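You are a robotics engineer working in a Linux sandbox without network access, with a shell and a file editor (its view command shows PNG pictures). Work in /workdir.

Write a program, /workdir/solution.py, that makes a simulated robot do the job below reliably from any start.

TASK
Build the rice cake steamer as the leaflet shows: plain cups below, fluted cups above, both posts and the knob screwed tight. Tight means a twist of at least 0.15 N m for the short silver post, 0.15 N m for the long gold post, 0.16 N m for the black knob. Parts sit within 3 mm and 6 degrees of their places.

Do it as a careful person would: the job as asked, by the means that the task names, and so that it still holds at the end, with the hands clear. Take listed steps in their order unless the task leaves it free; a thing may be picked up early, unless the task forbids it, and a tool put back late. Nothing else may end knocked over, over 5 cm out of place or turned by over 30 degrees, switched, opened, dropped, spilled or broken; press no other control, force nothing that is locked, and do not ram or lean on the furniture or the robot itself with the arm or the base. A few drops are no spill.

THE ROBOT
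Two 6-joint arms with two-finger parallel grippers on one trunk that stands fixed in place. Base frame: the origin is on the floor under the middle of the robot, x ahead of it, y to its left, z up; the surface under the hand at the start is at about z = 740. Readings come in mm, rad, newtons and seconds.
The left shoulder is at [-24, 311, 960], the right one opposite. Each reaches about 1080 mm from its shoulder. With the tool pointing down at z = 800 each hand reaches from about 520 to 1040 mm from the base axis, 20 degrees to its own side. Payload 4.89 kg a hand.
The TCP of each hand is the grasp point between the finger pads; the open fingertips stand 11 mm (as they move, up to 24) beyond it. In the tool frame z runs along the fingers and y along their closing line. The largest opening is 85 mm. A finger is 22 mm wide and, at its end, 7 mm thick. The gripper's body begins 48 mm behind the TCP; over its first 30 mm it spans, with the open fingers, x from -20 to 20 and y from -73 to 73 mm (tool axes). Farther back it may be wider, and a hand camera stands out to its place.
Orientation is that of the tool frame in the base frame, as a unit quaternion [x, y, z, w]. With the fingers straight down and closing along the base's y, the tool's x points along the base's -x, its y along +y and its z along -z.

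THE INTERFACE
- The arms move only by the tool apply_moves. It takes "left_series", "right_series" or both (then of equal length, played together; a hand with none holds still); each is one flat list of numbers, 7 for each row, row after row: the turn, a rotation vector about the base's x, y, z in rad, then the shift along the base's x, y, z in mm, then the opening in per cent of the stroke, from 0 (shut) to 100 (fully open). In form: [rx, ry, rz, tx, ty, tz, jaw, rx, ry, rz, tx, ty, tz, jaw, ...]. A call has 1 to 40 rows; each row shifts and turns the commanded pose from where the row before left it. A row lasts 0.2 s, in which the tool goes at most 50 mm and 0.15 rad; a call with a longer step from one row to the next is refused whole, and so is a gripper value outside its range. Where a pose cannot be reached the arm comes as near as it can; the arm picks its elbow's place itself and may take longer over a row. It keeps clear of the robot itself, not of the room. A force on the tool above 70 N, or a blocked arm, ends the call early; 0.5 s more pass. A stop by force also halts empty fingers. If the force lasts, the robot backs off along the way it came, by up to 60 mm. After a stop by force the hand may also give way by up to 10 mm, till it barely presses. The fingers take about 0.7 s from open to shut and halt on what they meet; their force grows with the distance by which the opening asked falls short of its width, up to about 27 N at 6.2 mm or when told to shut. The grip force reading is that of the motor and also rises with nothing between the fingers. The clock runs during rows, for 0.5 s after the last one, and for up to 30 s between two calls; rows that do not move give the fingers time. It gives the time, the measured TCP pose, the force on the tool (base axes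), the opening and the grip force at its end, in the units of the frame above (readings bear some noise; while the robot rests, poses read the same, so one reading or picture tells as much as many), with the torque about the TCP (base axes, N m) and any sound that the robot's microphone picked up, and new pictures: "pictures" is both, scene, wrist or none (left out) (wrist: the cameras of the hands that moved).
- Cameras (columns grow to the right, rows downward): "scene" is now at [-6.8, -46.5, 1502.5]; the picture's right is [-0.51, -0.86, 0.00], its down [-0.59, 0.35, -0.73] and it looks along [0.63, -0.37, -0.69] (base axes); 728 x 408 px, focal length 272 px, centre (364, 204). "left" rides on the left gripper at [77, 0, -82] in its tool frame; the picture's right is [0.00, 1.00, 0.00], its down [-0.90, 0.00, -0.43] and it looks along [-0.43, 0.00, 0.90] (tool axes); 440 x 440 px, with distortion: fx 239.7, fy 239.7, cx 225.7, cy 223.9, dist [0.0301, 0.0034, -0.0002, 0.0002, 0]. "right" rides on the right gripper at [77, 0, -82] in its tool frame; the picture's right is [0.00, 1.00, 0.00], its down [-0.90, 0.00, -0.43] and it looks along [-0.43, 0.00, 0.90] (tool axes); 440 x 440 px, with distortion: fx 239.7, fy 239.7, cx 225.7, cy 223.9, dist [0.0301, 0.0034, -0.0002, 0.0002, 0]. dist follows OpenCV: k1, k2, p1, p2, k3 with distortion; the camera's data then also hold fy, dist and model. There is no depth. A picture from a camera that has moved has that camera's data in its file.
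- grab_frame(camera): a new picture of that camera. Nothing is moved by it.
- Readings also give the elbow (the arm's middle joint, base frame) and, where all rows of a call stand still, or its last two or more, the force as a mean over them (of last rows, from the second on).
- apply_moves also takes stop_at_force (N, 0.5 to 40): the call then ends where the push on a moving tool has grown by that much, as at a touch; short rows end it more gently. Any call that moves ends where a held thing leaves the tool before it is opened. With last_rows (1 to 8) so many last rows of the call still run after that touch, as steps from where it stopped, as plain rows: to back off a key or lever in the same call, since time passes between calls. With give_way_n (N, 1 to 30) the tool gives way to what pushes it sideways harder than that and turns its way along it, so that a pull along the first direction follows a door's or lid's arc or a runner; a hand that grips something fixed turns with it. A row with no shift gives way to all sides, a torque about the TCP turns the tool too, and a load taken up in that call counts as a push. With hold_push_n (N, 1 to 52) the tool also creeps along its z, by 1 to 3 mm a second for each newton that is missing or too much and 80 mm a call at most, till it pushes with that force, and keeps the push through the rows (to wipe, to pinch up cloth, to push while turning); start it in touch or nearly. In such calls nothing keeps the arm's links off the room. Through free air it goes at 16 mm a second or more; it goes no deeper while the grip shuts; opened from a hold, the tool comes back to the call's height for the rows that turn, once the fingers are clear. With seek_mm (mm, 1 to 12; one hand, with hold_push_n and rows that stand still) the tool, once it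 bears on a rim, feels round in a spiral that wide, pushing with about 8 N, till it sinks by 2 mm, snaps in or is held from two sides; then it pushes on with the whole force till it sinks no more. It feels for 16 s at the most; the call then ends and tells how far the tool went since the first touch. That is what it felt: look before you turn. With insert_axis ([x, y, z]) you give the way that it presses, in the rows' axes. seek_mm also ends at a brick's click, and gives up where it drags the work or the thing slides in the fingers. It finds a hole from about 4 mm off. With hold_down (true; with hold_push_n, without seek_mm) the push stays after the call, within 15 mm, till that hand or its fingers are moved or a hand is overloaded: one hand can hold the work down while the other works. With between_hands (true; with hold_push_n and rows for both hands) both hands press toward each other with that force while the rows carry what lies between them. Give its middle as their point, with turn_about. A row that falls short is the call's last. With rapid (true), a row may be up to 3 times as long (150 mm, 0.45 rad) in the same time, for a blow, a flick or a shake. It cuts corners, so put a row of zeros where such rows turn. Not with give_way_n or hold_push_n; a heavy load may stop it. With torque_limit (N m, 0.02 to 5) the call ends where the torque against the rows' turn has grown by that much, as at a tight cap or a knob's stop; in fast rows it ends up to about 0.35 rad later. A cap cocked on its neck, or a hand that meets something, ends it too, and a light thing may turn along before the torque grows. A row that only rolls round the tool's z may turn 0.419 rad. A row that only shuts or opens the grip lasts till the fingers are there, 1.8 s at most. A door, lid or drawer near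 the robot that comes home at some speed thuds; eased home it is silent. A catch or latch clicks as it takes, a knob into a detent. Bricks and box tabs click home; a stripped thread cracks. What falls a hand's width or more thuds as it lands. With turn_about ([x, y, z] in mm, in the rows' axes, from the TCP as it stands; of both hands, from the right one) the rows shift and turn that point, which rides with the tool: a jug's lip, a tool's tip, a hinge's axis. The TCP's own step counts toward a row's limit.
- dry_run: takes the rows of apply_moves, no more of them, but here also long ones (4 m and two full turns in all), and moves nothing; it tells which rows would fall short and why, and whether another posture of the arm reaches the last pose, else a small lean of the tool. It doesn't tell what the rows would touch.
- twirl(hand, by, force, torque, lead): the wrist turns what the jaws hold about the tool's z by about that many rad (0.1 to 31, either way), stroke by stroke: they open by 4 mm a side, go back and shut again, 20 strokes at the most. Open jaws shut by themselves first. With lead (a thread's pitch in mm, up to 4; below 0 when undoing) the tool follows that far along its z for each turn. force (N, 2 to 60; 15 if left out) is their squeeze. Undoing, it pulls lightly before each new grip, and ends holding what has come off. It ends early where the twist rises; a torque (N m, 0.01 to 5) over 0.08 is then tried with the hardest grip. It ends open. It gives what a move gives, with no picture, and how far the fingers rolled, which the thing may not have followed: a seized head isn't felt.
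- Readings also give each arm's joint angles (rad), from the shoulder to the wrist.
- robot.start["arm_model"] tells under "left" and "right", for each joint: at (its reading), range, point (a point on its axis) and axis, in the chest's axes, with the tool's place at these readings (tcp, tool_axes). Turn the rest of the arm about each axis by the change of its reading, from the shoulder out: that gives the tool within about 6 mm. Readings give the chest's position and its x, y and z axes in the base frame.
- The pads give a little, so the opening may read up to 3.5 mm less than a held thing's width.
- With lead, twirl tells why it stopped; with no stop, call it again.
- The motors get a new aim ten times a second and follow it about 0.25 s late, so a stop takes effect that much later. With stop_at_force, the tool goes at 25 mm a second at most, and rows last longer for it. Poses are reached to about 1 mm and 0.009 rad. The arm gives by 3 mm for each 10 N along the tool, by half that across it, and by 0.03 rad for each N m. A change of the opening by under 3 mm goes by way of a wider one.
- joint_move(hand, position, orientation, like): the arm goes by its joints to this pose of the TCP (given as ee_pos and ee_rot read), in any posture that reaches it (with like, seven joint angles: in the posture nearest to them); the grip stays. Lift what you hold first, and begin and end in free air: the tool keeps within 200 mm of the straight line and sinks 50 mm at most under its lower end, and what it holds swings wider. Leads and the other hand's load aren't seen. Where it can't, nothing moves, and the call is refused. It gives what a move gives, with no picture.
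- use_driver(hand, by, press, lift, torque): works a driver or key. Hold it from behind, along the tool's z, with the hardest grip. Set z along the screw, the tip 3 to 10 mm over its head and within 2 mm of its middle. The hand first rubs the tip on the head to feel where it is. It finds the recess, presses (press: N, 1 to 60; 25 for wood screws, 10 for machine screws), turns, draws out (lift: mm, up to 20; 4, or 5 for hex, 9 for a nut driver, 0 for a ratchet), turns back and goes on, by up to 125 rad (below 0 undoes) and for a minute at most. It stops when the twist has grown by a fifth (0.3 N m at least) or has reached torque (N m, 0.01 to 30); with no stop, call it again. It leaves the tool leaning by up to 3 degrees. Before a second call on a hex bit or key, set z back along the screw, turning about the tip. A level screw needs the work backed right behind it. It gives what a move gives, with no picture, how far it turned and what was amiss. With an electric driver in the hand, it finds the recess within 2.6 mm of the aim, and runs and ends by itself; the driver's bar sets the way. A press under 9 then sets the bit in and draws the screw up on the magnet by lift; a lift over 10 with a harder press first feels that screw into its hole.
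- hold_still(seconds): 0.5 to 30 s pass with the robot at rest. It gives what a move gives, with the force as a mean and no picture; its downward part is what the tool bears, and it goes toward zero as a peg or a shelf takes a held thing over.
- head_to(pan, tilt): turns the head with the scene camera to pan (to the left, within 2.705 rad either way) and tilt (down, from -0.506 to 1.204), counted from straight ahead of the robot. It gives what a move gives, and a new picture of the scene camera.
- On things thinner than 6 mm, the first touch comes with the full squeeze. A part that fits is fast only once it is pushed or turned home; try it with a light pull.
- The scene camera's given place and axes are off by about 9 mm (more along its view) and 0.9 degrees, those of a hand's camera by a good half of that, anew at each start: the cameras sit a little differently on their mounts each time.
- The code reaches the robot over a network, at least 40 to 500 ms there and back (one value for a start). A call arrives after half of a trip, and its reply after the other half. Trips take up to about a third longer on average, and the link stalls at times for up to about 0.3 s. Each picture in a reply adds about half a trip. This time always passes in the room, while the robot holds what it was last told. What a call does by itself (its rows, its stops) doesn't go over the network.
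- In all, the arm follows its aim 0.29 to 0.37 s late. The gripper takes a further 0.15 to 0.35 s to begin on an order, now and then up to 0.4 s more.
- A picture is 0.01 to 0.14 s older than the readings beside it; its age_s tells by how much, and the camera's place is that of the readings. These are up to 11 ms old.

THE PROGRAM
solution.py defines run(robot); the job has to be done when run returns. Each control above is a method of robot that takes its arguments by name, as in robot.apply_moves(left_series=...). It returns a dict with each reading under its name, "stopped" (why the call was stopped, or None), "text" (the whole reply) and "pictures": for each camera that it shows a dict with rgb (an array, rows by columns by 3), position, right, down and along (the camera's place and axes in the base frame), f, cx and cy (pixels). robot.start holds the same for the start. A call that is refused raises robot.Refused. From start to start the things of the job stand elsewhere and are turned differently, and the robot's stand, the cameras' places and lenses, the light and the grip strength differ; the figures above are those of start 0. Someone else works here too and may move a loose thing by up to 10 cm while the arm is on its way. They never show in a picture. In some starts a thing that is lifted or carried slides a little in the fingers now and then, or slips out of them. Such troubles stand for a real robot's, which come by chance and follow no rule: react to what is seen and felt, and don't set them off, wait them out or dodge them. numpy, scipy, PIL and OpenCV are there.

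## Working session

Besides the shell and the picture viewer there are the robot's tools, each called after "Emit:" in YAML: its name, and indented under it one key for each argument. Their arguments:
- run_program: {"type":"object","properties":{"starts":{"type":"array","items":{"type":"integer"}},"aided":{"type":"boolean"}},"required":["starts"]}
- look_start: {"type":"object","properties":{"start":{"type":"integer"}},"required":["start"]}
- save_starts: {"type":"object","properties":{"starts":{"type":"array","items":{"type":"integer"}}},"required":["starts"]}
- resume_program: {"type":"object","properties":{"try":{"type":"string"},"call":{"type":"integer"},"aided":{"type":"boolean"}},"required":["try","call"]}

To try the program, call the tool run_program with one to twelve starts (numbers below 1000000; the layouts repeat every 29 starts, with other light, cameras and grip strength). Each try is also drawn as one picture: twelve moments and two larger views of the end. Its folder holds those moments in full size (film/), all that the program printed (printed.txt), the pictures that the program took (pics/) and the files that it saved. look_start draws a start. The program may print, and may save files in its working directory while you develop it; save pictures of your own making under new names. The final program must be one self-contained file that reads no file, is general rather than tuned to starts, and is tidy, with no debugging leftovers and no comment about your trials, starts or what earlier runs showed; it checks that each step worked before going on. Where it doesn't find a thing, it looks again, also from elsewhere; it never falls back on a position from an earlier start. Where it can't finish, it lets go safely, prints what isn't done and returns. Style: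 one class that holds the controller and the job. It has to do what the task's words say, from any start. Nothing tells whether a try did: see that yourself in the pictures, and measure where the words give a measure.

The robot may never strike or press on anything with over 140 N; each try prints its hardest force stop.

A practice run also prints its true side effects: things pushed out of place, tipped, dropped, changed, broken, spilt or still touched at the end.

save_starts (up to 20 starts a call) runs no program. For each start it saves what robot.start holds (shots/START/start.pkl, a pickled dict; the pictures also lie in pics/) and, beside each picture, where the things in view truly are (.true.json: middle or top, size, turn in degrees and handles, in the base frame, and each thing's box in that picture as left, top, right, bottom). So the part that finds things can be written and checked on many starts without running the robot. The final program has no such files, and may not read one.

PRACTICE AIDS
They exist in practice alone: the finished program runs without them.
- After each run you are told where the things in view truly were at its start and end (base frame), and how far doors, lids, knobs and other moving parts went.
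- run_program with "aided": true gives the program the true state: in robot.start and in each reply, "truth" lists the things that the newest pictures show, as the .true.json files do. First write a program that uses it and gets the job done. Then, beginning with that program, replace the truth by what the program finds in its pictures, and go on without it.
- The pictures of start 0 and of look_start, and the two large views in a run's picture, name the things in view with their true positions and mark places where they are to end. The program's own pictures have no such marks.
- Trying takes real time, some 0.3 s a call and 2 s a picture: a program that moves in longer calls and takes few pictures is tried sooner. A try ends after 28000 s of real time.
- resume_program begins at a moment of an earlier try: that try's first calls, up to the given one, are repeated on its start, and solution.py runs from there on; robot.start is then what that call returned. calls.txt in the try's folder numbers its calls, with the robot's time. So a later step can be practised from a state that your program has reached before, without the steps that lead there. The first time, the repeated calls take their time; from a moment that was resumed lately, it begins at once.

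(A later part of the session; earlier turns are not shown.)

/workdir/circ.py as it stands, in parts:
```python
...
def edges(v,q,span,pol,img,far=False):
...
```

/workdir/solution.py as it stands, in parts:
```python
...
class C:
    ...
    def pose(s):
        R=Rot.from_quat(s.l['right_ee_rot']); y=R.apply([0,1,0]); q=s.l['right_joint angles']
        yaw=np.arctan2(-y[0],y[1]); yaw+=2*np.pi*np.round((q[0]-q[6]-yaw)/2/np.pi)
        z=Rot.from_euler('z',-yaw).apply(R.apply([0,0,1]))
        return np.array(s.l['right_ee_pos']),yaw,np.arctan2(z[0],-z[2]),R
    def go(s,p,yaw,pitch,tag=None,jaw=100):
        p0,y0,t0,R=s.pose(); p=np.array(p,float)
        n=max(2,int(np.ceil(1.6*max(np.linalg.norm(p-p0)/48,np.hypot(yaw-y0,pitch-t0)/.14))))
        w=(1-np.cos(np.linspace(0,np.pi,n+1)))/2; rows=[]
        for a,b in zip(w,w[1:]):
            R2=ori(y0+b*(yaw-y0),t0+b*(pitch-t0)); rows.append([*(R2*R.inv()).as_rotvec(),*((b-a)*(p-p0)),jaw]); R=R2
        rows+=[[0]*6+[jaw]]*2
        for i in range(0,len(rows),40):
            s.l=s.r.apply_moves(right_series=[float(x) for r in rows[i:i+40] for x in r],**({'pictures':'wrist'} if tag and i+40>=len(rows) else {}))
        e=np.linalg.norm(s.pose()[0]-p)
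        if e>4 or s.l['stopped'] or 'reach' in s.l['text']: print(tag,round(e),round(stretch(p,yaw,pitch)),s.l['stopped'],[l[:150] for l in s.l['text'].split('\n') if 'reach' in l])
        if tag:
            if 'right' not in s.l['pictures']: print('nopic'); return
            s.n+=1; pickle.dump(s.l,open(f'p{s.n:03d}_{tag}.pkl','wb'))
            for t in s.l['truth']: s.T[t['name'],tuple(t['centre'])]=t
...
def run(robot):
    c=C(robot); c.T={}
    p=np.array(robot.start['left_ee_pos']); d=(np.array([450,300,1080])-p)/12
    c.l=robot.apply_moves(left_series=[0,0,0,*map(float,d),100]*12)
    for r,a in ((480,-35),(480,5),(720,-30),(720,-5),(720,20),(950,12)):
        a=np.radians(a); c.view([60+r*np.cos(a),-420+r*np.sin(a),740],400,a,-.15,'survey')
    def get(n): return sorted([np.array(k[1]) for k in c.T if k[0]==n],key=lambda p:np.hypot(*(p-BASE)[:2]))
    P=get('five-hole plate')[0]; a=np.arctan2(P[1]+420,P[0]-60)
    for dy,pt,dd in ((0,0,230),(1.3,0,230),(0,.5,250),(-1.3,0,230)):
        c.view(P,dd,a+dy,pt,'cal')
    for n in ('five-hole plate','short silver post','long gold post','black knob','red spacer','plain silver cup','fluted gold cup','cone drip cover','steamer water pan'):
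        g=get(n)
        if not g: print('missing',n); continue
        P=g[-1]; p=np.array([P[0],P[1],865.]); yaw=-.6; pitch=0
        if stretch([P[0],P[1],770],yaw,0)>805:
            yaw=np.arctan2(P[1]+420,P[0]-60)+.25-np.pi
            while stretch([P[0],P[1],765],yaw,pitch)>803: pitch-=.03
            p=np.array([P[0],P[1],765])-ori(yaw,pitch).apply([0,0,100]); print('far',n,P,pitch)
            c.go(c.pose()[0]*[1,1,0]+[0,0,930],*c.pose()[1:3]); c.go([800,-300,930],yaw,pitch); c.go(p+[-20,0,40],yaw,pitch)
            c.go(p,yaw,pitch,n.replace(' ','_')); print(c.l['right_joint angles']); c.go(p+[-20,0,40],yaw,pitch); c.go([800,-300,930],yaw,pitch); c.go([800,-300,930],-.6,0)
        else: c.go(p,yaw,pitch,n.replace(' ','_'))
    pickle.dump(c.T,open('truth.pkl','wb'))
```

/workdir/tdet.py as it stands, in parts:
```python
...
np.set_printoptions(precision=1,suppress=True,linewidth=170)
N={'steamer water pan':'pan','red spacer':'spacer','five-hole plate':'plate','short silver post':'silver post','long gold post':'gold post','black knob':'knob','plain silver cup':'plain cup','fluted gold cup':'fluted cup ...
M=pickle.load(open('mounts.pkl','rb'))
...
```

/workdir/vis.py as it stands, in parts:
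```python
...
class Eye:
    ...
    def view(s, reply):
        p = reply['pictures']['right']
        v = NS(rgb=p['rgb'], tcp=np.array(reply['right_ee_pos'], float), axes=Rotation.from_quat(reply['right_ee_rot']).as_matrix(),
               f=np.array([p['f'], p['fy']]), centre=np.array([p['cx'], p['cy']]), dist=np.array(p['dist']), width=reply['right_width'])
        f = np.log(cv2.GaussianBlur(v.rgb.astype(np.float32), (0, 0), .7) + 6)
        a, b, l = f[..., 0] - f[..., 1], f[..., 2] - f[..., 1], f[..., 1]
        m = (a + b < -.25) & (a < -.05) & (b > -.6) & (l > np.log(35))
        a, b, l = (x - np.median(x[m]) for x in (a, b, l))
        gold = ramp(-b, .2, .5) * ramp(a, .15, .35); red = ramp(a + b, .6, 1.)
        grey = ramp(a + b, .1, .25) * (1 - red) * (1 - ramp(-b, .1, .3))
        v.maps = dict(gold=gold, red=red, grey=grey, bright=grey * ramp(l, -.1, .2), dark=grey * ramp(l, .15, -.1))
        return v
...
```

View /tmp/m.png

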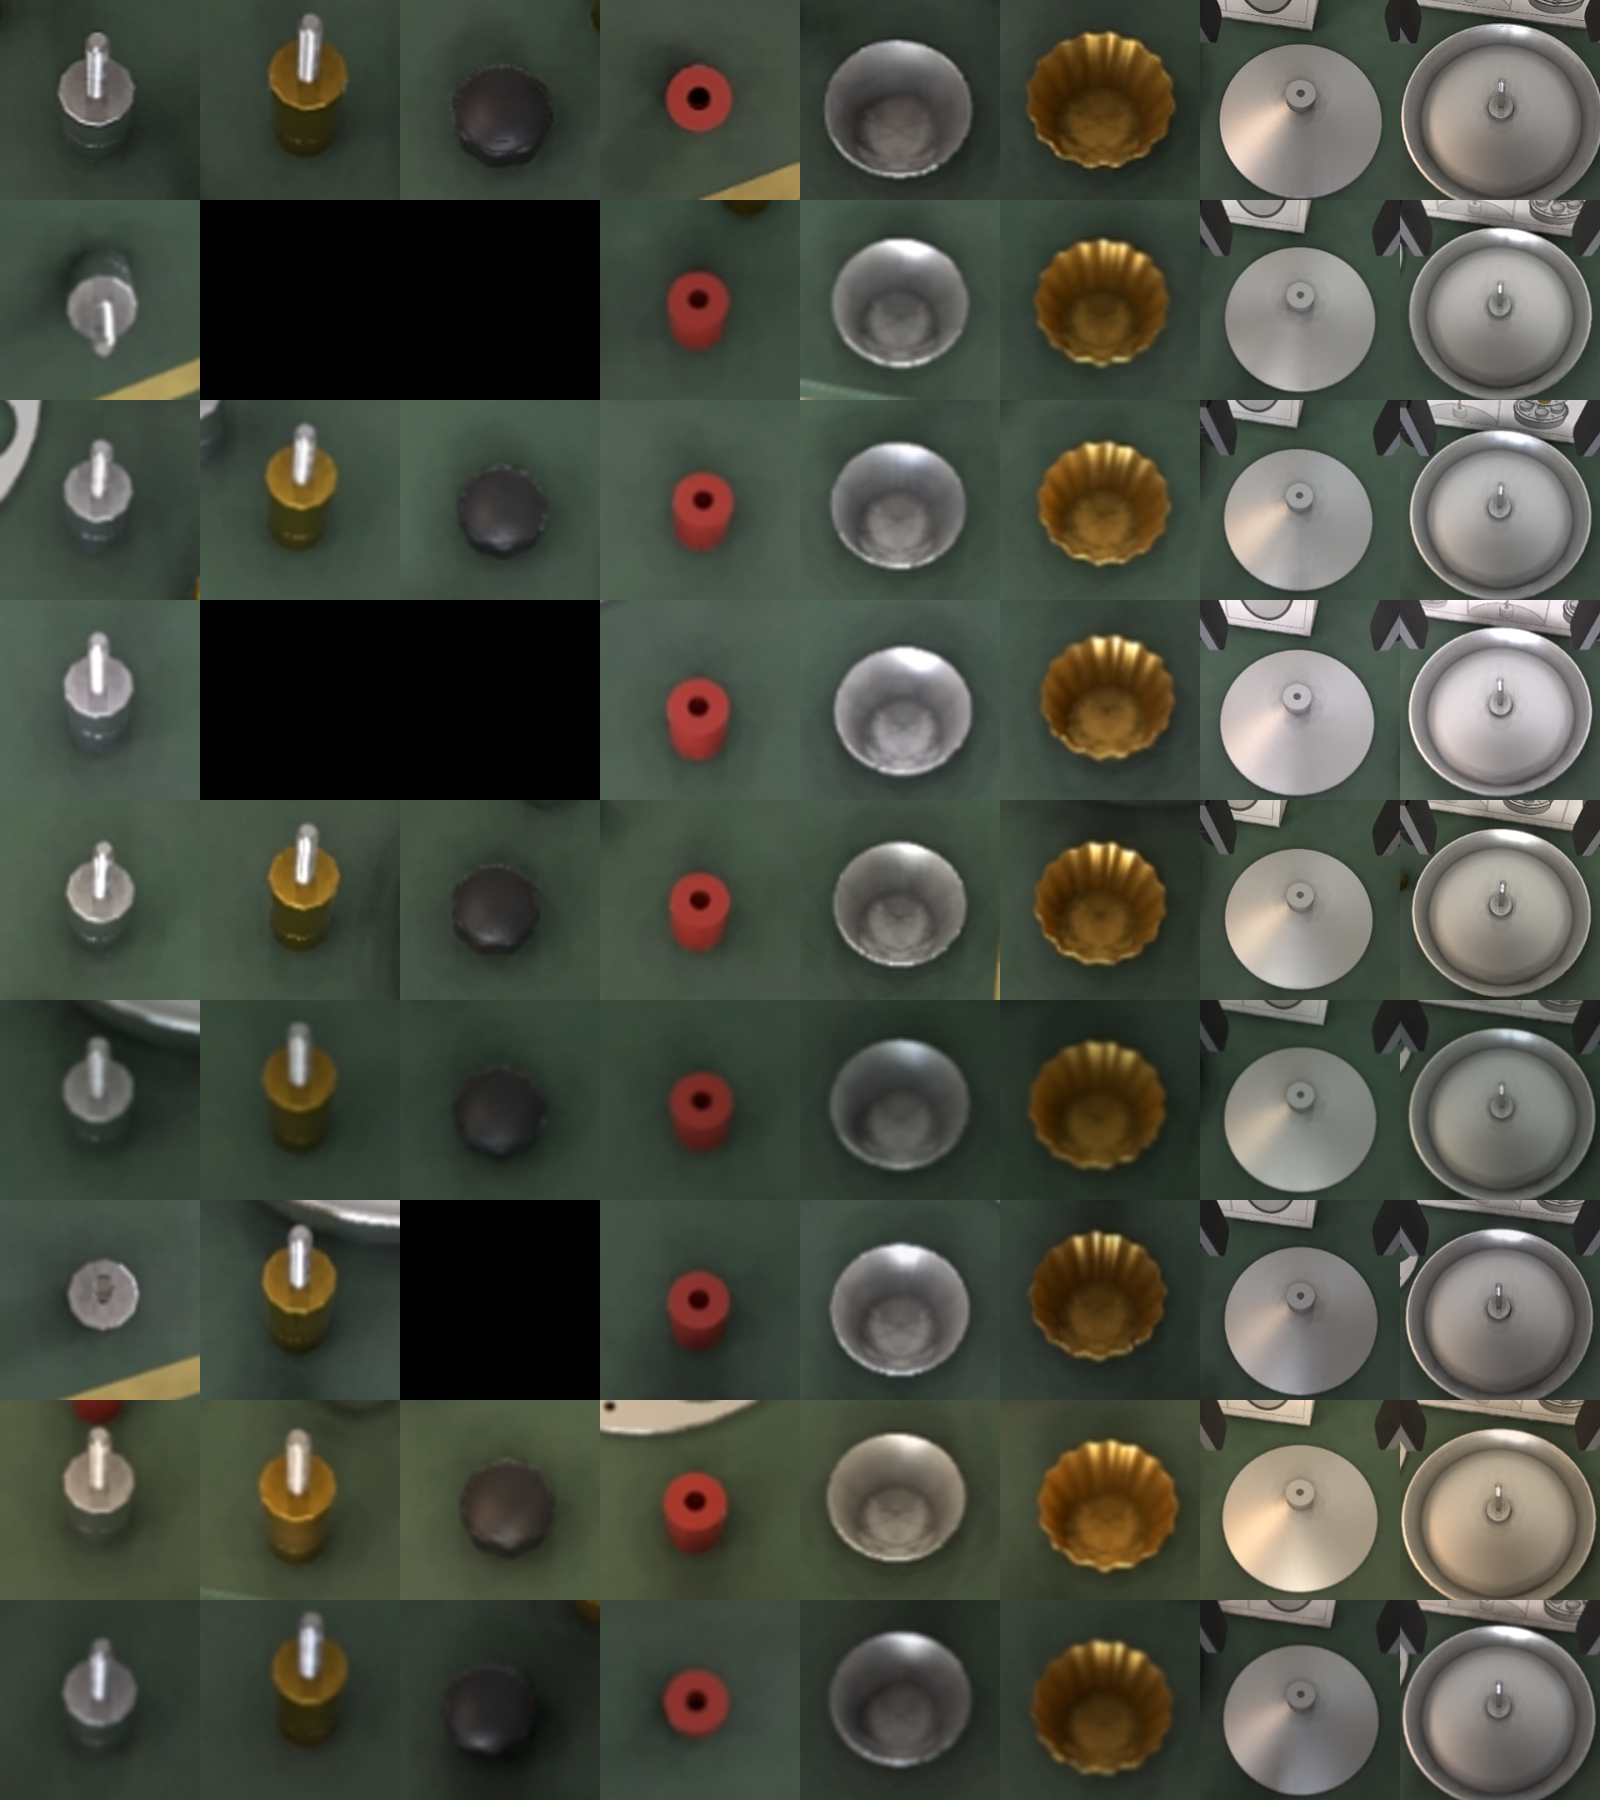

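```bash
cd /workdir && cat > main.py <<'E'
"""Builds the rice cake steamer with the right arm and its wrist camera.

Lengths are in mm, angles in rad. Heights of parts count from their own foot, heights in the
stack from the bench top.
"""
from types import SimpleNamespace as Record

import cv2
import numpy as np
from scipy.ndimage import map_coordinates, maximum_filter
from scipy.optimize import least_squares
from scipy.spatial.transform import Rotation

# The robot.
SHOULDER = np.array([60.0, -420.0, 960.0])
LEFT_REST = np.array([450.0, 300.0, 1080.0])
LENS_PLACE = np.array([77.0, 0.0, -81.5])
LENS_AXES = Rotation.from_matrix([[0, -0.903, -0.4297], [1, 0, 0], [0, -0.4297, 0.903]]).as_matrix()
STROKE = 85.0
FULL_STRETCH = 800.0
ROLL_RANGE = 2.85
UP = np.array([0.0, 0.0, 1.0])


def kind(colour, radius, face, top, count, grasp=0.0, width=0.0, mouth=0.0):
    """A sort of part: its upper face, its height, and how it is held and put on the rod."""
    return Record(colour=colour, radius=radius, face=face, top=top, count=count, grasp=grasp,
                  width=width, mouth=mouth)


KINDS = {
    'pan': kind('grey', 87.8, 28.6, 61, 1),
    'cover': kind('grey', 81.2, 2.8, 38, 1, grasp=49, width=25, mouth=23),
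    'plate': kind('grey', 78.2, 3, 16, 2, grasp=28.7, width=22.7),
    'plain cup': kind('grey', 22.5, 25, 25, 5, grasp=38, width=44),
    'fluted cup': kind('gold', 22.1, 25, 25, 5, grasp=38, width=43),
    'knob': kind('dark', 15, 18, 24, 1, grasp=29, width=30),
    'gold post': kind('gold', 11, 44, 72, 1, grasp=40, width=21.5),
    'silver post': kind('bright', 11, 34, 63, 1, grasp=32, width=21.5),
    'spacer': kind('red', 10, 24, 24, 1, grasp=30, width=19),
}
PITCH = 2 * np.pi / 5
HOLE_CIRCLE, HOLE_RADIUS = 52.0, 19.1
DOTS = np.array([r * np.exp(1j * PITCH * (k + 0.5)) for r in (24, 60, 69) for k in range(5)])
CUP_SINK = 11.5
THREAD = 4.0
SURVEY = ((420, -40), (450, 0), (700, -35), (720, -8), (700, 20), (930, 10))


def ramp(value, low, high):
    return np.clip((value - low) / (high - low), 0, 1)


def wrap(angle, period=2 * np.pi):
    return (angle + period / 2) % period - period / 2


def heading(vector):
    return float(np.arctan2(vector[1], vector[0]))


def along(angle):
    return np.array([np.cos(angle), np.sin(angle)])


def gap(a, b):
    return float(np.linalg.norm(np.subtract(a[:2], b[:2])))


def attitude(yaw, pitch):
    """Tool axes: fingers down, the camera looking towards yaw, the tips swung forward by pitch."""
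    return Rotation.from_euler('ZY', [yaw, np.pi - pitch]).as_matrix()


def stretch(place, yaw, pitch):
    """How far upper arm and forearm must span for this pose of the tool."""
    fingers = attitude(yaw, pitch)[:, 2]
    wrist = place - 242 * fingers - SHOULDER
    swing = heading(wrist) - np.arcsin(min(1.0, 127 / np.hypot(*wrist[:2])))
    across = np.append(along(swing + np.pi / 2), 0)
    link = np.cross(fingers, across)
    return np.linalg.norm(wrist - 127 * across - 100 * link / np.linalg.norm(link))


def tip_length(opening):
    return float(np.interp(opening, [30, 45, 85], [24, 22, 11]))


def annulus(inner, outer, step):
    n = int(outer / step) + 1
    r = np.hypot(*np.mgrid[-n:n + 1, -n:n + 1]) * step
    weights = ramp(r, outer + step / 2, outer - step / 2)
    if inner > 0:
        weights *= ramp(r, inner - step / 2, inner + step / 2)
    return (weights / weights.sum()).astype(np.float32)


def circle(radius, height, centre=(0.0, 0.0), count=72):
    angles = np.arange(count) * 2 * np.pi / count
    return np.c_[np.add(centre, radius * along(angles).T), np.full(count, height)]


def level_grid(centre, height, half, step):
    ticks = np.arange(-half, half + step / 2, step)
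    x, y = np.meshgrid(centre[0] + ticks, centre[1] + ticks)
    return np.stack([x, y, np.full_like(x, height)], -1)


class SteamerBuilder:
    """The controller of the arm and the job that it does."""

    def __init__(self, robot):
        self.robot = robot
        self.state = robot.start
        self.opening = STROKE
        self.mount = np.zeros(6)
        self.table = 740.0
        self.parts = []
        self.held = None
        self.axis = None
        self.facing = 0.0
        self.rod_top = KINDS['pan'].top
        self.tiers = []
        self.holes = 0.0

    # ------------------------------------------------------------------ motion

    @property
    def tcp(self):
        return np.array(self.state['right_ee_pos'], float)

    @property
    def axes(self):
        return Rotation.from_quat(self.state['right_ee_rot']).as_matrix()

    @property
    def angles(self):
        """Yaw, unwrapped by the joints, and pitch of the tool."""
        axes, joints = self.axes, self.state['right_joint angles']
        rough = joints[0] - joints[6]
        yaw = rough + wrap(heading(axes[:, 1]) - np.pi / 2 - rough)
        return yaw, float(np.arctan2(axes[:2, 2] @ along(yaw), -axes[2, 2]))

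    def play(self, rows, **options):
        """Runs rows of turn and shift with the present opening; returns why they stopped, if so."""
        jaw = 100 * self.opening / STROKE
        for first in range(0, len(rows), 40):
            series = [float(v) for row in rows[first:first + 40] for v in (*row, jaw)]
            self.state = self.robot.apply_moves(right_series=series, **options)
            if self.state['stopped']:
                break
        return self.state['stopped']

    def move(self, *poses):
        """Goes through poses (place, yaw, pitch), easing in and out of each leg."""
        place, angles, axes, rows = self.tcp, np.array(self.angles), self.axes, []
        for goal, *goal_angles in poses:
            shift, turn = goal - place, goal_angles - angles
            count = max(2, int(np.ceil(max(np.linalg.norm(shift) / 30, np.linalg.norm(turn) / 0.085))))
            shares = (1 - np.cos(np.linspace(0, np.pi, count + 1))) / 2
            for before, after in zip(shares, shares[1:]):
                new_axes = attitude(*(angles + after * turn))
                rows.append([*Rotation.from_matrix(new_axes @ axes.T).as_rotvec(), *(after - before) * shift])
                axes = new_axes
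            place, angles = goal, np.array(goal_angles)
        return self.play(rows + [np.zeros(6)])

    def shift(self, offset, step=25.0, **options):
        """Moves in a straight line without turning, by at most step a row."""
        count = max(1, int(np.ceil(np.linalg.norm(offset) / step)))
        return self.play([[0, 0, 0, *np.divide(offset, count)]] * count + [np.zeros(6)], **options)

    def settle(self, place):
        """Nudges the tool until it stands at the place."""
        for _ in range(3):
            error = place - self.tcp
            if np.hypot(*error[:2]) < 0.5 and abs(error[2]) < 0.9:
                break
            self.shift(error)

    def grip(self, opening):
        self.opening = opening
        self.play([np.zeros(6)])
        return self.state['right_width']

    def safe_height(self, start, end):
        """The height of the tool at which it and its load pass over everything on this way."""
        reach, hang = 100.0, 26.0
        if self.held:
            hang = -(self.axes @ self.held.foot)[2]
        top = KINDS['gold post'].top
        if self.axis is not None:
            way = np.linspace(start[:2], end[:2], 40)
            if np.linalg.norm(way - self.axis, axis=1).min() < KINDS['pan'].radius + reach:
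                top = max(top, self.rod_top)
        return self.table + top + hang + 18

    def travel(self, place, yaw, pitch):
        """Goes to a pose by way of a height that clears the bench."""
        here = self.tcp
        height = self.safe_height(here, place)
        poses = []
        if here[2] < height - 3:
            poses.append((np.append(here[:2], height), *self.angles))
        if place[2] < height - 3:
            poses.append((np.append(place[:2], height), yaw, pitch))
        return self.move(*poses, (place, yaw, pitch))

    # ------------------------------------------------------------------ the camera

    def picture(self):
        """A picture from the wrist, with its colours sorted relative to the green of the bench."""
        shot = self.robot.grab_frame(camera='right')['pictures']['right']
        view = Record(rgb=shot['rgb'].astype(np.float32), tcp=self.tcp, axes=self.axes,
                      focal=np.array([shot['f'], shot['fy']]), centre=np.array([shot['cx'], shot['cy']]),
                      dist=np.array(shot['dist']), opening=self.state['right_width'])
        red, light, blue = np.moveaxis(np.log(cv2.GaussianBlur(view.rgb, (0, 0), 0.7) + 6), -1, 0)
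        red, blue = red - light, blue - light
        green = (red + blue < -0.25) & (red < -0.05) & (blue > -0.6) & (light > np.log(35))
        if green.sum() > 8000:
            self.green = [np.median(channel[green]) for channel in (red, blue, light)]
        red, blue, light = (a - b for a, b in zip((red, blue, light), self.green))
        colours = {'red': ramp(red + blue, 0.6, 1.0), 'gold': ramp(-blue, 0.2, 0.5) * ramp(red, 0.15, 0.35)}
        grey = ramp(red + blue, 0.1, 0.25) * (1 - colours['red']) * ramp(-blue, 0.3, 0.1)
        view.colours = dict(colours, grey=grey, bright=grey * ramp(light, -0.1, 0.2),
                            dark=grey * ramp(light, 0.15, -0.1),
                            bench=ramp(red + blue, 0.25, 0.1) * ramp(red, 0.3, 0.15))
        view.tint = red + blue
        return view

    def camera(self, view, mount=None):
        mount = self.mount if mount is None else mount
        return (view.tcp + view.axes @ (LENS_PLACE + mount[:3]),
                view.axes @ LENS_AXES @ Rotation.from_rotvec(mount[3:]).as_matrix())

    def project(self, view, points, mount=None):
        place, axes = self.camera(view, mount)
        seen = (points - place) @ axes
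        x, y = np.moveaxis(np.clip(seen[..., :2] / np.maximum(seen[..., 2:], 1), -2, 2), -1, 0)
        k1, k2, p1, p2, k3 = view.dist
        r = x * x + y * y
        scale = 1 + r * (k1 + r * (k2 + r * k3))
        return np.stack([x * scale + 2 * p1 * x * y + p2 * (r + 2 * x * x),
                         y * scale + 2 * p2 * x * y + p1 * (r + 2 * y * y)], -1) * view.focal + view.centre

    def blank(self, mask, view, points):
        cv2.fillConvexPoly(mask, cv2.convexHull(np.round(self.project(view, points)).astype(np.int32)), 0)

    def unhidden(self, view):
        """Which pixels the gripper leaves free."""
        mask = np.ones(view.rgb.shape[:2], np.float32)
        half, tip = view.opening / 2, tip_length(view.opening)
        pad = [(12, half - 0.5, tip + 1), (12, half + 10, tip + 1), (12, half - 0.5, tip - 40), (15, half + 20, tip - 36)]
        link = [(14, half, tip - 40), (20, half + 30, tip - 38), (22, 5, -70), (22, 76, -70)]
        body = [(40, 0, -60), (40, 45, -60), (40, 0, -70)]
        for piece in (pad, link, body):
            for side in (-1, 1):
                corners = np.array([(front * x, side * y, z) for x, y, z in piece for front in (-1, 1)])
                self.blank(mask, view, view.tcp + corners @ view.axes.T)
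        return mask

    @staticmethod
    def sample(image, pixels):
        return cv2.remap(image, pixels.astype(np.float32), None, cv2.INTER_LINEAR)

    def look_at(self, xy, distance, yaw, pitch):
        """Takes a picture of a spot on the bench, leaning the hand out as far as the reach needs."""
        while True:
            place = np.append(xy, self.table) - attitude(yaw, pitch) @ (LENS_PLACE + distance * np.array([-0.146, 0, 0.989]))
            if stretch(place, yaw, pitch) < FULL_STRETCH - 10 or pitch > 0.9:
                break
            pitch += 0.05
        self.travel(place, yaw, pitch)
        return self.picture()

    # ------------------------------------------------------------------ finding parts

    def likeness(self, views, masks, name, centre, half, step):
        """For each spot of a grid, how well a part of this kind standing there fits the views."""
        part = KINDS[name]
        grid = level_grid(centre, self.table + part.face, half, step)
        colour, bench, weight = (np.zeros(grid.shape[:2], np.float32) for _ in range(3))
        for view, mask in zip(views, masks):
            pixels = self.project(view, grid)
            free = self.sample(mask, pixels)
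            share = free * (300 / np.linalg.norm(grid - self.camera(view)[0], axis=-1)) ** 4
            colour += share * self.sample(view.colours[part.colour], pixels)
            bench = np.maximum(bench, free * self.sample(view.colours['bench'], pixels))
            weight += share
        seen = (weight > 1e-4).astype(np.float32)
        colour /= weight + 1e-6

        def mean(image, inner, outer):
            total, cover = (cv2.filter2D(layer, -1, annulus(inner, outer, step), borderType=cv2.BORDER_CONSTANT)
                            for layer in (image, seen))
            return total / np.maximum(cover, 0.55)

        inner = part.radius - 8 if part.radius > 30 else 5 * (name == 'gold post')
        score = mean(colour, inner, part.radius - 1.5) * mean(bench, part.radius + 2, part.radius + 8)
        if name == 'plate':
            score *= ramp(mean(bench, 42, 62), 0.15, 0.35)
        elif part.radius > 30:
            score *= ramp(mean(bench, 42, 62), 0.3, 0.1)
        return grid[..., :2], score

    def detect(self, views, centre, half, names=KINDS, step=2.0):
        """The parts that stand in a square of the bench, best first."""
        masks = [self.unhidden(view) for view in views]
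        if self.tiers:
            for view, mask in zip(views, masks):
                self.blank(mask, view, self.stack_outline())
        found = []
        for name in names:
            grid, score = self.likeness(views, masks, name, centre, half, step)
            for i, j in np.argwhere((score == maximum_filter(score, 9)) & (score > 0.45)):
                found.append(Record(name=name, xy=grid[i, j], score=score[i, j]))
        kept = []
        for part in sorted(found, key=lambda p: -p.score - 0.3 * (KINDS[p.name].radius > 30)):
            if all(gap(part.xy, other.xy) > KINDS[part.name].radius + KINDS[other.name].radius - 6 for other in kept):
                kept.append(part)
        return kept

    def stack_outline(self):
        rings = [circle(90, 0), circle(90, 31), circle(80, self.tiers[-1] + 16), circle(12, self.rod_top + 3)]
        return np.vstack(rings) + np.append(self.axis, self.table)

    def edge_profiles(self, view, mask, points, outward, channel, span):
        """Where the points show, the direction across their edge, and the fall in value along it."""
        pixels = self.project(view, points)
        tangent = self.project(view, points + 0.1 * outward[1]) - pixels
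        normal = tangent[:, ::-1] * [1, -1] / np.linalg.norm(tangent, axis=1)[:, None]
        normal *= np.sign(np.sum((self.project(view, points + 0.1 * outward[0]) - pixels) * normal, 1))[:, None]
        offsets = np.arange(-span - 0.5, span + 0.51, 0.25)
        line = pixels[:, None] + offsets[:, None] * normal[:, None]
        values = map_coordinates(channel, [line[..., 1], line[..., 0]], order=3, mode='nearest')
        free = self.sample(mask, line)
        return pixels, normal, (values[:, :-4] - values[:, 4:]) * (free[:, :-4] * free[:, 4:] > 0.99), free[:, len(offsets) // 2] > 0.99

    def fit_rings(self, view, mask, rings, frame, guess, ranges):
        """Fits rings (radius, height, centre, sign) in the frame that the parameters give to edges.

        Returns the parameters and the share of the visible outline that lies on an edge.
        """
        local = np.vstack([circle(r, z, c) for r, z, c, _ in rings])
        radial = np.vstack([circle(1, 0) for _ in rings])
        signs = np.repeat([sign for *_, sign in rings], 72)[:, None]
        channel = np.log(view.rgb[..., 0] + 20)

        def placed(values):
            origin, axes = frame(values)
            return origin + local @ axes.T

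        def misfit(values):
            return np.sum((self.project(view, placed(values)) - pixels) * normal, 1)

        values = np.array(guess, float)
        for search in (True, False, False):
            axes = frame(values)[1]
            span = 1.5
            if search:
                base = self.project(view, placed(values))
                span = np.ceil(1 + sum(np.linalg.norm(self.project(view, placed(values + d)) - base, axis=1).max()
                                       for d in np.diag(ranges)))
            pixels, normal, falls, visible = self.edge_profiles(
                view, mask, placed(values), (radial @ axes.T, np.cross(UP, radial) @ axes.T), channel, span)
            if visible.sum() < 12:
                return values, 0.0
            falls = np.where(signs == 0, np.abs(falls), falls * signs)
            if search:
                slopes = np.array([misfit(values + d) for d in np.diag(ranges)])
                ticks = [np.linspace(-1, 1, 2 * int(min(np.abs(s).max() / 0.7, 20)) + 3) for s in slopes]
                trials = np.stack(np.meshgrid(*ticks), -1).reshape(-1, len(values))
                columns = np.clip(np.round((trials @ slopes + span) * 4).astype(int), 0, falls.shape[1] - 1)
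                votes = np.tanh(falls / 0.12)[np.arange(len(local)), columns].sum(1)
                values = values + trials[votes.argmax()] * ranges
            else:
                peak = falls.argmax(1)
                good = visible & (falls.max(1) > 0.035) & (peak > 0) & (peak < falls.shape[1] - 1)
                if good.sum() < 10:
                    return values, 0.0
                result = least_squares(lambda v: (misfit(v) - (peak / 4 - span))[good], values,
                                       loss='cauchy', f_scale=0.5, x_scale=ranges)
                values = result.x
        return values, np.sum(np.abs(result.fun) < 1.0) / visible.sum()

    def rings_of(self, name):
        part = KINDS[name]
        rings = [(part.radius, part.face, (0, 0), 1)]
        if name in ('spacer', 'plate', 'cover'):
            rings.append((3.5, part.top, (0, 0), -1))
        return rings

    def measure(self, view, name, xy, reach=4.0):
        """The exact place of a part that stands near xy, or None if its outline is not there."""
        mask = self.unhidden(view)
        if name == 'knob':
            grid, score = self.likeness([view], [mask], name, xy, reach + 24, 0.5)
            best = np.unravel_index(score.argmax(), score.shape)
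            return grid[score > score[best] - 0.02].mean(0) if score[best] > 0.5 else None
        xy, support = self.fit_rings(view, mask, self.rings_of(name), lambda v: (np.append(v, self.table), np.eye(3)),
                                     xy, [reach, reach])
        return xy if support > 0.45 else None

    def plate_turn(self, view, xy):
        """The direction of a hole of a plate that lies on the bench."""
        pixels = self.project(view, circle(HOLE_CIRCLE, self.table + 3, xy, 180))[None]
        free, bench = self.sample(self.unhidden(view), pixels)[0], self.sample(view.colours['bench'], pixels)[0]
        waves = along(np.arange(180) * np.pi / 18)
        weights = np.linalg.lstsq(np.c_[waves.T, np.ones(180)] * free[:, None], bench * free, rcond=None)[0]
        return heading(weights) / 5

    # ------------------------------------------------------------------ calibration

    def plate_dots(self, view, xy):
        """The small holes of a plate near xy: their indices in DOTS, and their places as x + iy."""
        grid = level_grid(xy, self.table + 3, 110, 0.4)
        pixels = self.project(view, grid)
        free = self.sample(cv2.erode(self.unhidden(view), np.ones((9, 9)), borderValue=0), pixels)
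        light = np.log(self.sample(view.rgb.mean(2), pixels) + 10)
        depth = cv2.morphologyEx(light, cv2.MORPH_BLACKHAT, cv2.getStructuringElement(cv2.MORPH_ELLIPSE, (21, 21)))
        count, labels, stats, _ = cv2.connectedComponentsWithStats((depth > 0.35).astype(np.uint8))
        spots = []
        for i in range(1, count):
            if 40 < stats[i, 4] < 220 and stats[i, 2:4].max() < 20 and free[labels == i].min() > 0.9:
                patch = cv2.dilate((labels == i).astype(np.uint8), np.ones((3, 3))) > 0
                spots.append(np.average(grid[patch][:, :2], 0, 1 - np.exp(-depth[patch])) @ [1, 1j])
        spots, best, most = np.array(spots), None, 7
        for first in spots:
            for second in spots:
                scale = (second - first) / (DOTS[6] - DOTS[5])
                model = first + scale * (DOTS - DOTS[5])
                if 0.88 < abs(scale) < 1.12 and abs(model.mean() - xy @ [1, 1j]) < 40:
                    distance = np.abs(model[:, None] - spots)
                    met = distance.min(1) < 2.5
                    if met.sum() > most:
                        most = met.sum()
                        best = Record(index=np.flatnonzero(met), spots=spots[distance.argmin(1)[met]],
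                                      centre=model.mean(), turn=np.angle(scale))
        return best

    def calibrate(self, xy):
        """Finds how the camera sits on the hand, from the small holes of a plate seen from all round."""
        radial = heading(xy - SHOULDER[:2])
        sightings = []
        for turn, pitch, distance in ((0, 0, 240), (1.3, 0, 230), (0, 0.5, 250), (-1.3, 0, 230), (-0.3, 0, 185)):
            view = self.look_at(xy, distance, radial + turn, pitch)
            dots = self.plate_dots(view, xy)
            if dots:
                sightings.append((view, dots))
        if len(sightings) < 4:
            return False
        first = sightings[0][1]
        pairs = []
        for view, dots in sightings:
            steps = int(np.round((dots.turn - first.turn) / PITCH))
            spots = np.c_[dots.spots.real, dots.spots.imag, np.full(len(dots.spots), self.table + 3)]
            pairs.append((view, DOTS[dots.index] * np.exp(1j * PITCH * steps), self.project(view, spots)))

        def misfit(values):
            errors = [[(values[2] - 740) * 2]]
            for view, model, pixels in pairs:
                turned = model * np.exp(1j * values[3])
                points = values[:3] + np.c_[turned.real, turned.imag, np.full(len(model), 3)]
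                errors.append((self.project(view, points, values[4:]) - pixels).ravel())
            return np.concatenate(errors)

        result = least_squares(misfit, [first.centre.real, first.centre.imag, self.table, first.turn, *self.mount],
                               loss='soft_l1', f_scale=0.3, x_scale='jac')
        if np.std(result.fun) > 0.45:
            return False
        self.table, self.mount = result.x[2], result.x[4:]
        return True

    # ------------------------------------------------------------------ the map of the bench

    def survey(self, twist=0.0):
        self.opening = STROKE
        spots = [(reach, np.radians(degrees) + twist) for reach, degrees in SURVEY]
        return [self.look_at(SHOULDER[:2] + reach * along(angle), 400, angle + 2 * twist, -0.15) for reach, angle in spots]

    def chart(self, views):
        found = self.detect(views, SHOULDER[:2] + [620, -40], 500)
        self.parts = []
        for name, part in KINDS.items():
            self.parts += [p for p in found if p.name == name][:part.count]
        grid = level_grid(SHOULDER[:2] + [620, -40], self.table, 500, 4)
        bench = np.zeros(grid.shape[:2], np.float32)
        for view in views:
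            bench = np.maximum(bench, self.sample(view.colours['bench'] * self.unhidden(view), self.project(view, grid)))
        for part in self.parts:
            bench[np.linalg.norm(grid[..., :2] - part.xy, axis=-1) < KINDS[part.name].radius + 20] = 1
        self.spots = grid[..., :2].reshape(-1, 2)
        self.room = 4 * cv2.distanceTransform(cv2.medianBlur((bench > 0.4).astype(np.uint8), 3), cv2.DIST_L2, 5).ravel()

    def prepare(self):
        left = np.array(self.state['left_ee_pos'])
        count = int(np.linalg.norm(LEFT_REST - left) / 35) + 1
        self.state = self.robot.apply_moves(left_series=[0, 0, 0, *map(float, (LEFT_REST - left) / count), 100] * count)
        views = self.survey()
        plates = self.detect(views, SHOULDER[:2] + [620, -40], 500, ['plate'], 4.0)
        plate = min(plates[:2], key=lambda p: gap(p.xy, SHOULDER))
        if not self.calibrate(plate.xy):
            raise RuntimeError('no calibration')
        self.chart(views)
        self.axis = next(p.xy for p in self.parts if p.name == 'pan')
        self.parts = [p for p in self.parts if p.name != 'pan']
        self.facing = heading(self.axis)

    # ------------------------------------------------------------------ picking up

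    def clearance(self, part, place, axes, opening):
        """The least distance between the hand, here and on its way down, and the other things."""
        half, tip = opening / 2, tip_length(opening)
        points = [(x, side * y, z) for side in (-1, 1) for depth, y, z in (
            (11, half, tip), (11, half + 8, tip), (12, half + 14, tip - 22), (18, half + 28, tip - 44),
            (20, (half + 100) / 2, -50), (20, 73, -78), (38, 20, -88), (42, 30, -140), (42, 30, -200))
            for x in (-depth, 0, depth)]
        points += [(x, y, z) for x, z in ((65, -80), (99, -80), (99, -120), (-56, -78), (-56, -128)) for y in (-25, 0, 25)]
        points = place + np.array(points) @ axes.T
        posts = [(self.axis, 88, 29), (self.axis, 12, self.rod_top)] + [(self.axis, 79, z + 14) for z in self.tiers]
        for other in self.parts:
            if other is not part:
                shape = KINDS[other.name]
                posts += [(other.xy, shape.radius, shape.face + 6), (other.xy, min(13, shape.radius), shape.top)]
                if other.name == 'cover':
                    posts.append((other.xy, 50, 18))
        return min(np.maximum(np.linalg.norm(points[:, :2] - xy, axis=1) - radius, points[:, 2] - self.table - top).min()
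                   for xy, radius, top in posts)

    def grasp_place(self, name, xy, yaw, pitch):
        """Where the tool stands to hold a part; a leaning hand takes it with the corner of its pads."""
        part, axes = KINDS[name], attitude(yaw, pitch)
        tip = tip_length(part.width)
        corner = 11 * np.clip(pitch / 0.78, -1, 1)
        contact = np.append(xy, self.table + part.grasp - tip + (11 - abs(corner)) * abs(np.sin(pitch)))
        return contact - axes @ [corner, 0, tip]

    def plan_grasp(self, part, turns=None):
        """Yaw and pitch for a grasp: upright if it can be reached, and clear of the neighbours."""
        radial = heading(part.xy - SHOULDER[:2])
        opening = KINDS[part.name].width + 16
        upright = [(self.facing + turn, 0.0) for turn in np.arange(-1.6, 1.61, 0.1)]
        leaning = [(radial + 0.25 - np.pi + turn, -lean) for lean in np.arange(0.2, 0.95, 0.05) for turn in (0, 0.2, 0.4)]
        best, merit = None, -np.inf
        for yaw, pitch in upright + leaning:
            place = self.grasp_place(part.name, part.xy, yaw, pitch)
            if stretch(place, yaw, pitch) < FULL_STRETCH:
                room = self.clearance(part, place, attitude(yaw, pitch), opening)
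                value = min(room, 14) + min(room - 3, 0) * 10 - (30 - 10 * pitch if pitch else 3 * abs(yaw - self.facing))
                if value > merit:
                    best, merit = (yaw, pitch), value
        return best

    def update_parts(self, view, part):
        """Brings the map up to date round a part; returns the part if it was seen again."""
        names = [name for name in KINDS if name != 'pan']
        seen = None
        for new in self.detect([view], part.xy, 200, names):
            same = [p for p in self.parts if p.name == new.name]
            old = min(same, key=lambda p: gap(p.xy, new.xy), default=None)
            if old and gap(old.xy, new.xy) < 8:
                if old is part:
                    seen, old.xy = old, new.xy
        return seen

    def pick(self, part):
        """One attempt to take a part; tells whether it is in the hand."""
        shape = KINDS[part.name]
        yaw, pitch = self.plan_grasp(part)
        place = self.grasp_place(part.name, part.xy, yaw, pitch)
        back = -attitude(yaw, pitch / 2)[:, 2]
        self.opening = STROKE if shape.radius > 30 else shape.width + 16
        self.travel(place + back * (118 - shape.grasp) / back[2], yaw, pitch)
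        view = self.picture()
        if not self.update_parts(view, part):
            return False
        xy = self.measure(view, part.name, part.xy)
        if xy is None:
            return False
        part.xy = xy
        turn = self.plate_turn(view, xy) if part.name == 'plate' else 0.0
        place = self.grasp_place(part.name, xy, yaw, pitch)
        self.opening = shape.width + 16
        near = place + back * (shape.top - shape.grasp + 30) / back[2]
        self.shift(near - self.tcp)
        self.settle(near)
        if self.shift(place - self.tcp, 5, stop_at_force=5):
            return False
        self.settle(place)
        self.picture()
        width = self.grip(0)
        if abs(width - shape.width) > 3:
            return False
        foot = self.axes.T @ (np.append(xy, self.table) - self.tcp) * [1, 0, 1]
        self.held = Record(name=part.name, foot=foot, lean=self.angles[1], turn=turn - self.angles[0])
        self.parts = [p for p in self.parts if p is not part]
        self.picture()
        self.shift(UP * 12, 6)
        return True

    def let_go(self, rise):
        self.grip(KINDS[self.held.name].width + 9)
        self.held = None
        self.shift(UP * rise, 15)

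    def bring_nearer(self):
        """Stands the held part on a free spot where an upright hand can take it."""
        name = self.held.name
        radius = KINDS[name].radius
        room = np.minimum(self.room, np.linalg.norm(self.spots - self.axis, axis=1) - KINDS['pan'].radius - 10)
        for other in self.parts:
            room = np.minimum(room, np.linalg.norm(self.spots - other.xy, axis=1) - KINDS[other.name].radius)
        reach = np.linalg.norm(self.spots - SHOULDER[:2], axis=1)
        merit = np.minimum(room - radius, 45) - 0.02 * np.linalg.norm(self.spots - self.tcp[:2], axis=1)
        xy = self.spots[np.argmax(np.where((reach < 885) & (reach > 600), merit, -np.inf))]
        yaw, pitch = self.angles
        yaw += heading(xy - SHOULDER[:2]) - heading(self.tcp - SHOULDER)
        place = np.append(xy, self.table) - attitude(yaw, pitch) @ self.held.foot
        self.travel(place + UP * 8, yaw, pitch)
        self.shift(UP * (place[2] - 2 - self.tcp[2]), 1.5, stop_at_force=2.5)
        self.let_go(KINDS[name].top + 10)
        self.parts.append(Record(name=name, xy=xy, score=1.0))

    def fetch(self, name):
        for _ in range(4):
            part = min((p for p in self.parts if p.name == name), key=lambda p: gap(p.xy, SHOULDER) if name == 'plate' else gap(p.xy, self.axis))
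            if not self.pick(part):
                raise RuntimeError('pick failed')
            if abs(self.held.lean) < 0.1:
                return
            self.bring_nearer()

    # ------------------------------------------------------------------ building

    def find_stack(self):
        """Looks down at the pan, past whatever the hand holds, and measures where the rod is."""
        hang = -(self.axes @ self.held.foot)[2] if self.held else 24
        big = self.held and KINDS[self.held.name].radius > 30
        place = np.append(self.axis + 20 * along(self.facing), self.table + max(self.rod_top + hang + 40, 190))
        self.travel(place, self.facing, 0.35)
        view = self.picture()
        mask = self.unhidden(view)
        if self.held:
            shape = KINDS[self.held.name]
            outline = np.vstack([circle(shape.radius + 3, z) for z in (0, shape.face)]) * [1, 1, -1] + self.held.foot
            self.blank(mask, view, view.tcp + outline @ view.axes.T)
        for height in self.tiers:
            self.blank(mask, view, circle(80, self.table + height, self.axis))
        xy, support = self.fit_rings(view, mask, self.rings_of('pan'), lambda v: (np.append(v, self.table), np.eye(3)), self.axis, [6, 6])
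        self.note('pan', xy, support)
        if support < 0.5:
            raise RuntimeError('pan lost')
        self.axis = xy
        return view

    def foot(self):
        return self.tcp + self.axes @ self.held.foot

    def hold_over(self, xy, height, yaw):
        goal = np.append(xy, self.table + height)
        self.move((goal + 20 * UP - attitude(yaw, self.held.lean) @ self.held.foot, yaw, self.held.lean))
        self.picture()
        self.shift(goal - self.foot())
        self.settle(goal - self.axes @ self.held.foot)

    def lower(self, height):
        """Lowers the held part until it bears; returns how far it then is above the height."""
        self.shift(UP * (self.table + height - 2.5 - self.foot()[2]), 2, stop_at_force=3)
        return self.foot()[2] - self.table - height

    def thread_on(self, seat, yaw):
        self.hold_over(self.axis, self.rod_top + 5 - KINDS[self.held.name].mouth, yaw)
        rest = self.lower(seat)
        self.note('lowered', rest)
        for _ in range(2):
            if rest > 3.5:
                self.play([np.zeros(6)] * 3, hold_push_n=7, seek_mm=3)
                rest = self.foot()[2] - self.table - seat
                self.note('seek', rest)
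        self.picture()
        return rest < 3.5

    def slide_on(self, name, seat):
        self.fetch(name)
        self.find_stack()
        yaw = self.facing
        if name == 'plate' and self.tiers:
            yaw += wrap(self.holes - self.held.turn - yaw, PITCH)
        if not self.thread_on(seat, yaw):
            raise RuntimeError('not seated')
        if name == 'plate':
            self.holes = self.angles[0] + self.held.turn
            self.tiers.append(seat + 3)
        self.let_go(self.table + self.rod_top + 35 - self.tcp[2])

    def roll(self, angle, step, **options):
        count = max(1, int(np.ceil(abs(angle) / step)))
        return self.play([[0, 0, angle / count, 0, 0, 0]] * count, **options)

    def screw_on(self, name, seat):
        self.fetch(name)
        self.find_stack()
        if not self.thread_on(seat + THREAD, self.facing):
            raise RuntimeError('not on the thread')
        facet = np.pi / 4 if name == 'knob' else np.pi / 6
        total = 0.0
        for stroke in range(12):
            before = self.angles[0]
            stopped = self.roll(self.state['right_joint angles'][6] - ROLL_RANGE, 0.3, hold_push_n=8, torque_limit=0.2)
            total += before - self.angles[0]
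            self.note('stroke', total, self.foot()[2] - self.table - seat)
            if stopped:
                break
            self.grip(KINDS[name].width + 10)
            self.roll(facet * int((self.state['right_joint angles'][6] + ROLL_RANGE) / facet), 0.41)
            self.grip(0)
        self.rod_top = seat + KINDS[name].top
        self.let_go(self.table + self.rod_top + 35 - self.tcp[2])

    def find_holes(self, view):
        pass

    def fill(self, name):
        for hole in range(5):
            self.fetch(name)
            self.find_holes(self.find_stack())
            direction = self.holes + hole * PITCH
            yaw = self.facing + wrap(direction - self.facing, np.pi)
            self.hold_over(self.axis + HOLE_CIRCLE * along(direction), self.tiers[-1] + 18, yaw)
            self.note('cup', self.lower(self.tiers[-1] - CUP_SINK))
            self.picture()
            self.let_go(25)
            self.picture()

    def build(self):
        self.prepare()
        self.slide_on('spacer', 8)
        self.slide_on('plate', 32)
        self.screw_on('silver post', 48)
        self.fill('plain cup')
        self.slide_on('plate', 82)
        self.screw_on('gold post', 98)
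        self.fill('fluted cup')
        self.slide_on('cover', 119)
        self.screw_on('knob', 157)
        self.find_stack()


def run(robot):
    SteamerBuilder(robot).build()
E
cat > dev.py <<'E'


import pickle, sys, traceback
np.set_printoptions(precision=1, suppress=True, linewidth=200)
TN = {'steamer water pan':'pan','red spacer':'spacer','five-hole plate':'plate','short silver post':'silver post','long gold post':'gold post','black knob':'knob','plain silver cup':'plain cup','fluted gold cup':'fluted cup','cone drip cover':'cover'}
class Spy:
    def __init__(s, r, log): s.r = r; s.start = r.start; s.Refused = r.Refused; s.n = 0; s.log = log; s.truth = []
    def __getattr__(s, name):
        def f(**kw):
            out = getattr(s.r, name)(**kw); s.n += 1; s.last = out
            if name == 'grab_frame': s.truth = out.get('truth', [])
            else:
                extra = [l[:160] for l in out['text'].split('\n') if l and not l.startswith(('left_', 'right_', 'chest', 'head', 'clock', 'right joints', 'left joints'))]
                s.log.write(f"  #{s.n} t={out['clock']} {sys._getframe(2).f_code.co_name}<{sys._getframe(3).f_code.co_name} rows={len(kw.get('right_series', []))//7} {({k: v for k, v in kw.items() if 'series' not in k}) or ''} p={out['right_ee_pos']} F={out['right_wrist_force']} Tz={out['right_wrist_torque'][2]} w={out['right_width']} g={out['right_gripper_force']} q7={out['right_joint angles'][6]} {extra or ''}\n"); s.log.flush()
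            return out
        return f
class Dev(SteamerBuilder):
    def __init__(s, robot):
        s.log = open('log.txt', 'w'); super().__init__(Spy(robot, s.log))
    def note(s, *a):
        s.log.write(f'{s.robot.n} ' + ' '.join(f'{x:.2f}' if isinstance(x, (float, np.floating)) else str(x) for x in a) + '\n'); s.log.flush()
    def picture(s):
        v = super().picture(); tag = sys._getframe(1).f_code.co_name
        st = {k: x for k, x in vars(s).items() if k not in ('robot', 'log', 'state', 'spots', 'room', 'views')}
        pickle.dump(dict(shot=s.robot.last['pictures']['right'], state={k: x for k, x in s.state.items() if k != 'pictures'}, truth=s.robot.truth, me=st), open(f'v{s.robot.n:04d}_{tag}.pkl', 'wb'))
        if s.held:
            T = [t for t in s.robot.truth if TN.get(t['name']) == s.held.name]
            if T:
                t = min(T, key=lambda t: np.linalg.norm(t['centre'] - s.tcp))
                up = s.axes @ Rotation.from_euler('y', -s.held.lean).apply([0, 0, -1])
                s.note('  inhand', tag, s.held.name, 'err', s.axes.T @ (t['centre'] - s.tcp - up * KINDS[s.held.name].top / 2) - s.held.foot, 'tilt', t['tilt'], 'pitch', np.degrees(s.angles[1]))
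        return v
    def measure(s, view, name, xy, *a, **k):
        r = super().measure(view, name, xy, *a, **k)
        T = [t['centre'] for t in s.robot.truth if TN.get(t['name']) == name]
        s.note('measure', name, xy, r, min(T, key=lambda c: gap(c, xy)) if T else '')
        return r
    def calibrate(s, xy):
        r = super().calibrate(xy); s.note('calib', r, s.table, s.mount[:3], s.mount[3:] * 1000); return r
    def chart(s, *a):
        super().chart(*a); s.note('chart', [(p.name, *map(int, p.xy), round(float(p.score), 2)) for p in s.parts])
    def find_holes(s, view):
        T = [t for t in s.robot.truth if TN.get(t['name']) == 'plate' and abs(t['centre'][2] - 745 - s.tiers[-1]) < 4]
        if T:
            d = wrap(np.radians(T[0]['yaw'] + 18) - s.holes, PITCH); s.holes += d; s.note('holes', np.degrees(d))
def run(robot):
    d = Dev(robot)
    try: d.build()
    except Exception: print(traceback.format_exc()[-600:])
E
cat main.py dev.py > solution.py && python3 -c "
import solution as s, numpy as np
from scipy.spatial.transform import Rotation as R
print(np.abs(s.attitude(.4,.3)-(R.from_euler('z',.4)*R.from_euler('y',-.3)*R.from_quat([0,1,0,0])).as_matrix()).max())"
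```

```text
2.220446049250313e-16
```

Emit:
run_program:
  starts: [0]
  aided: true

```text
start 0: the program ran to its end; ended at 514 s after 301 calls; force stops 0; side effects: st high post is still touched; picture: runs/014_start0/film.png
truly, at the start (base frame, mm): steamer water pan middle [783.0, -477.0, 770.0], turned -135.0 degrees; red spacer middle [653.0, -255.0, 752.0], turned 28.0 degrees; five-hole plate middle [933.0, -346.0, 748.0], turned -135.0 degrees; plain silver cup middle [589.0, -329.0, 753.0], turned -47.0 degrees; plain silver cup middle [375.0, -615.0, 753.0], turned 169.0 degrees; plain silver cup middle [483.0, -476.0, 753.0], turned -177.0 degrees; plain silver cup middle [608.0, -462.0, 753.0], turned 49.0 degrees; plain silver cup middle [421.0, -534.0, 753.0], turned 162.0 degrees; five-hole plate middle [892.0, -121.0, 748.0], turned 150.0 degrees; fluted gold cup middle [660.0, -398.0, 753.0], turned 41.0 degrees; fluted gold cup middle [545.0, -410.0, 753.0], turned 20.0 degrees; fluted gold cup middle [526.0, -544.0, 753.0], turned -140.0 degrees; fluted gold cup middle [432.0, -697.0, 753.0], turned 86.0 degrees; fluted gold cup middle [619.0, -809.0, 753.0], turned -21.0 degrees; cone drip cover middle [640.0, -623.0, 759.0], turned 128.0 degrees; short silver post middle [791.0, -247.0, 771.0], turned -24.0 degrees
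truly, at the end (base frame, mm): steamer water pan middle [790.0, -478.0, 770.0], turned -135.0 degrees; red spacer middle [791.0, -478.0, 760.0], turned -53.0 degrees; five-hole plate middle [790.0, -478.0, 780.0], turned 81.0 degrees; plain silver cup middle [782.0, -426.0, 775.0], turned -97.0 degrees; plain silver cup middle [828.0, -514.0, 775.0], turned 155.0 degrees; plain silver cup middle [740.0, -470.0, 782.0], turned -149.0 degrees; plain silver cup middle [837.0, -454.0, 775.0], turned 107.0 degrees; plain silver cup middle [767.0, -524.0, 775.0], turned 78.0 degrees; five-hole plate middle [790.0, -477.0, 832.0], turned 155.0 degrees; fluted gold cup middle [660.0, -398.0, 753.0], turned 41.0 degrees; fluted gold cup middle [545.0, -410.0, 753.0], turned 20.0 degrees; fluted gold cup middle [526.0, -544.0, 753.0], turned -140.0 degrees; cone drip cover middle [640.0, -623.0, 759.0], turned 128.0 degrees; short silver post middle [790.0, -478.0, 821.0], turned -95.0 degrees; long gold post middle [807.0, -490.0, 928.0], turned -57.0 degrees; black knob middle [754.0, -296.0, 752.0], turned -74.0 degrees
Traceback (most recent call last):
  File "solution.py", line 798, in run
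    try: d.build()
         ~~~~~~~^^
  File "solution.py", line 742, in build
    self.screw_on('gold post', 98)
    ~~~~~~~~~~~~~^^^^^^^^^^^^^^^^^
  File "solution.py", line 702, in screw_on
    self.find_stack()
    ~~~~~~~~~~~~~~~^^
  File "solution.py", line 652, in find_stack
    raise RuntimeError('pan lost')
RuntimeError: pan lost
```

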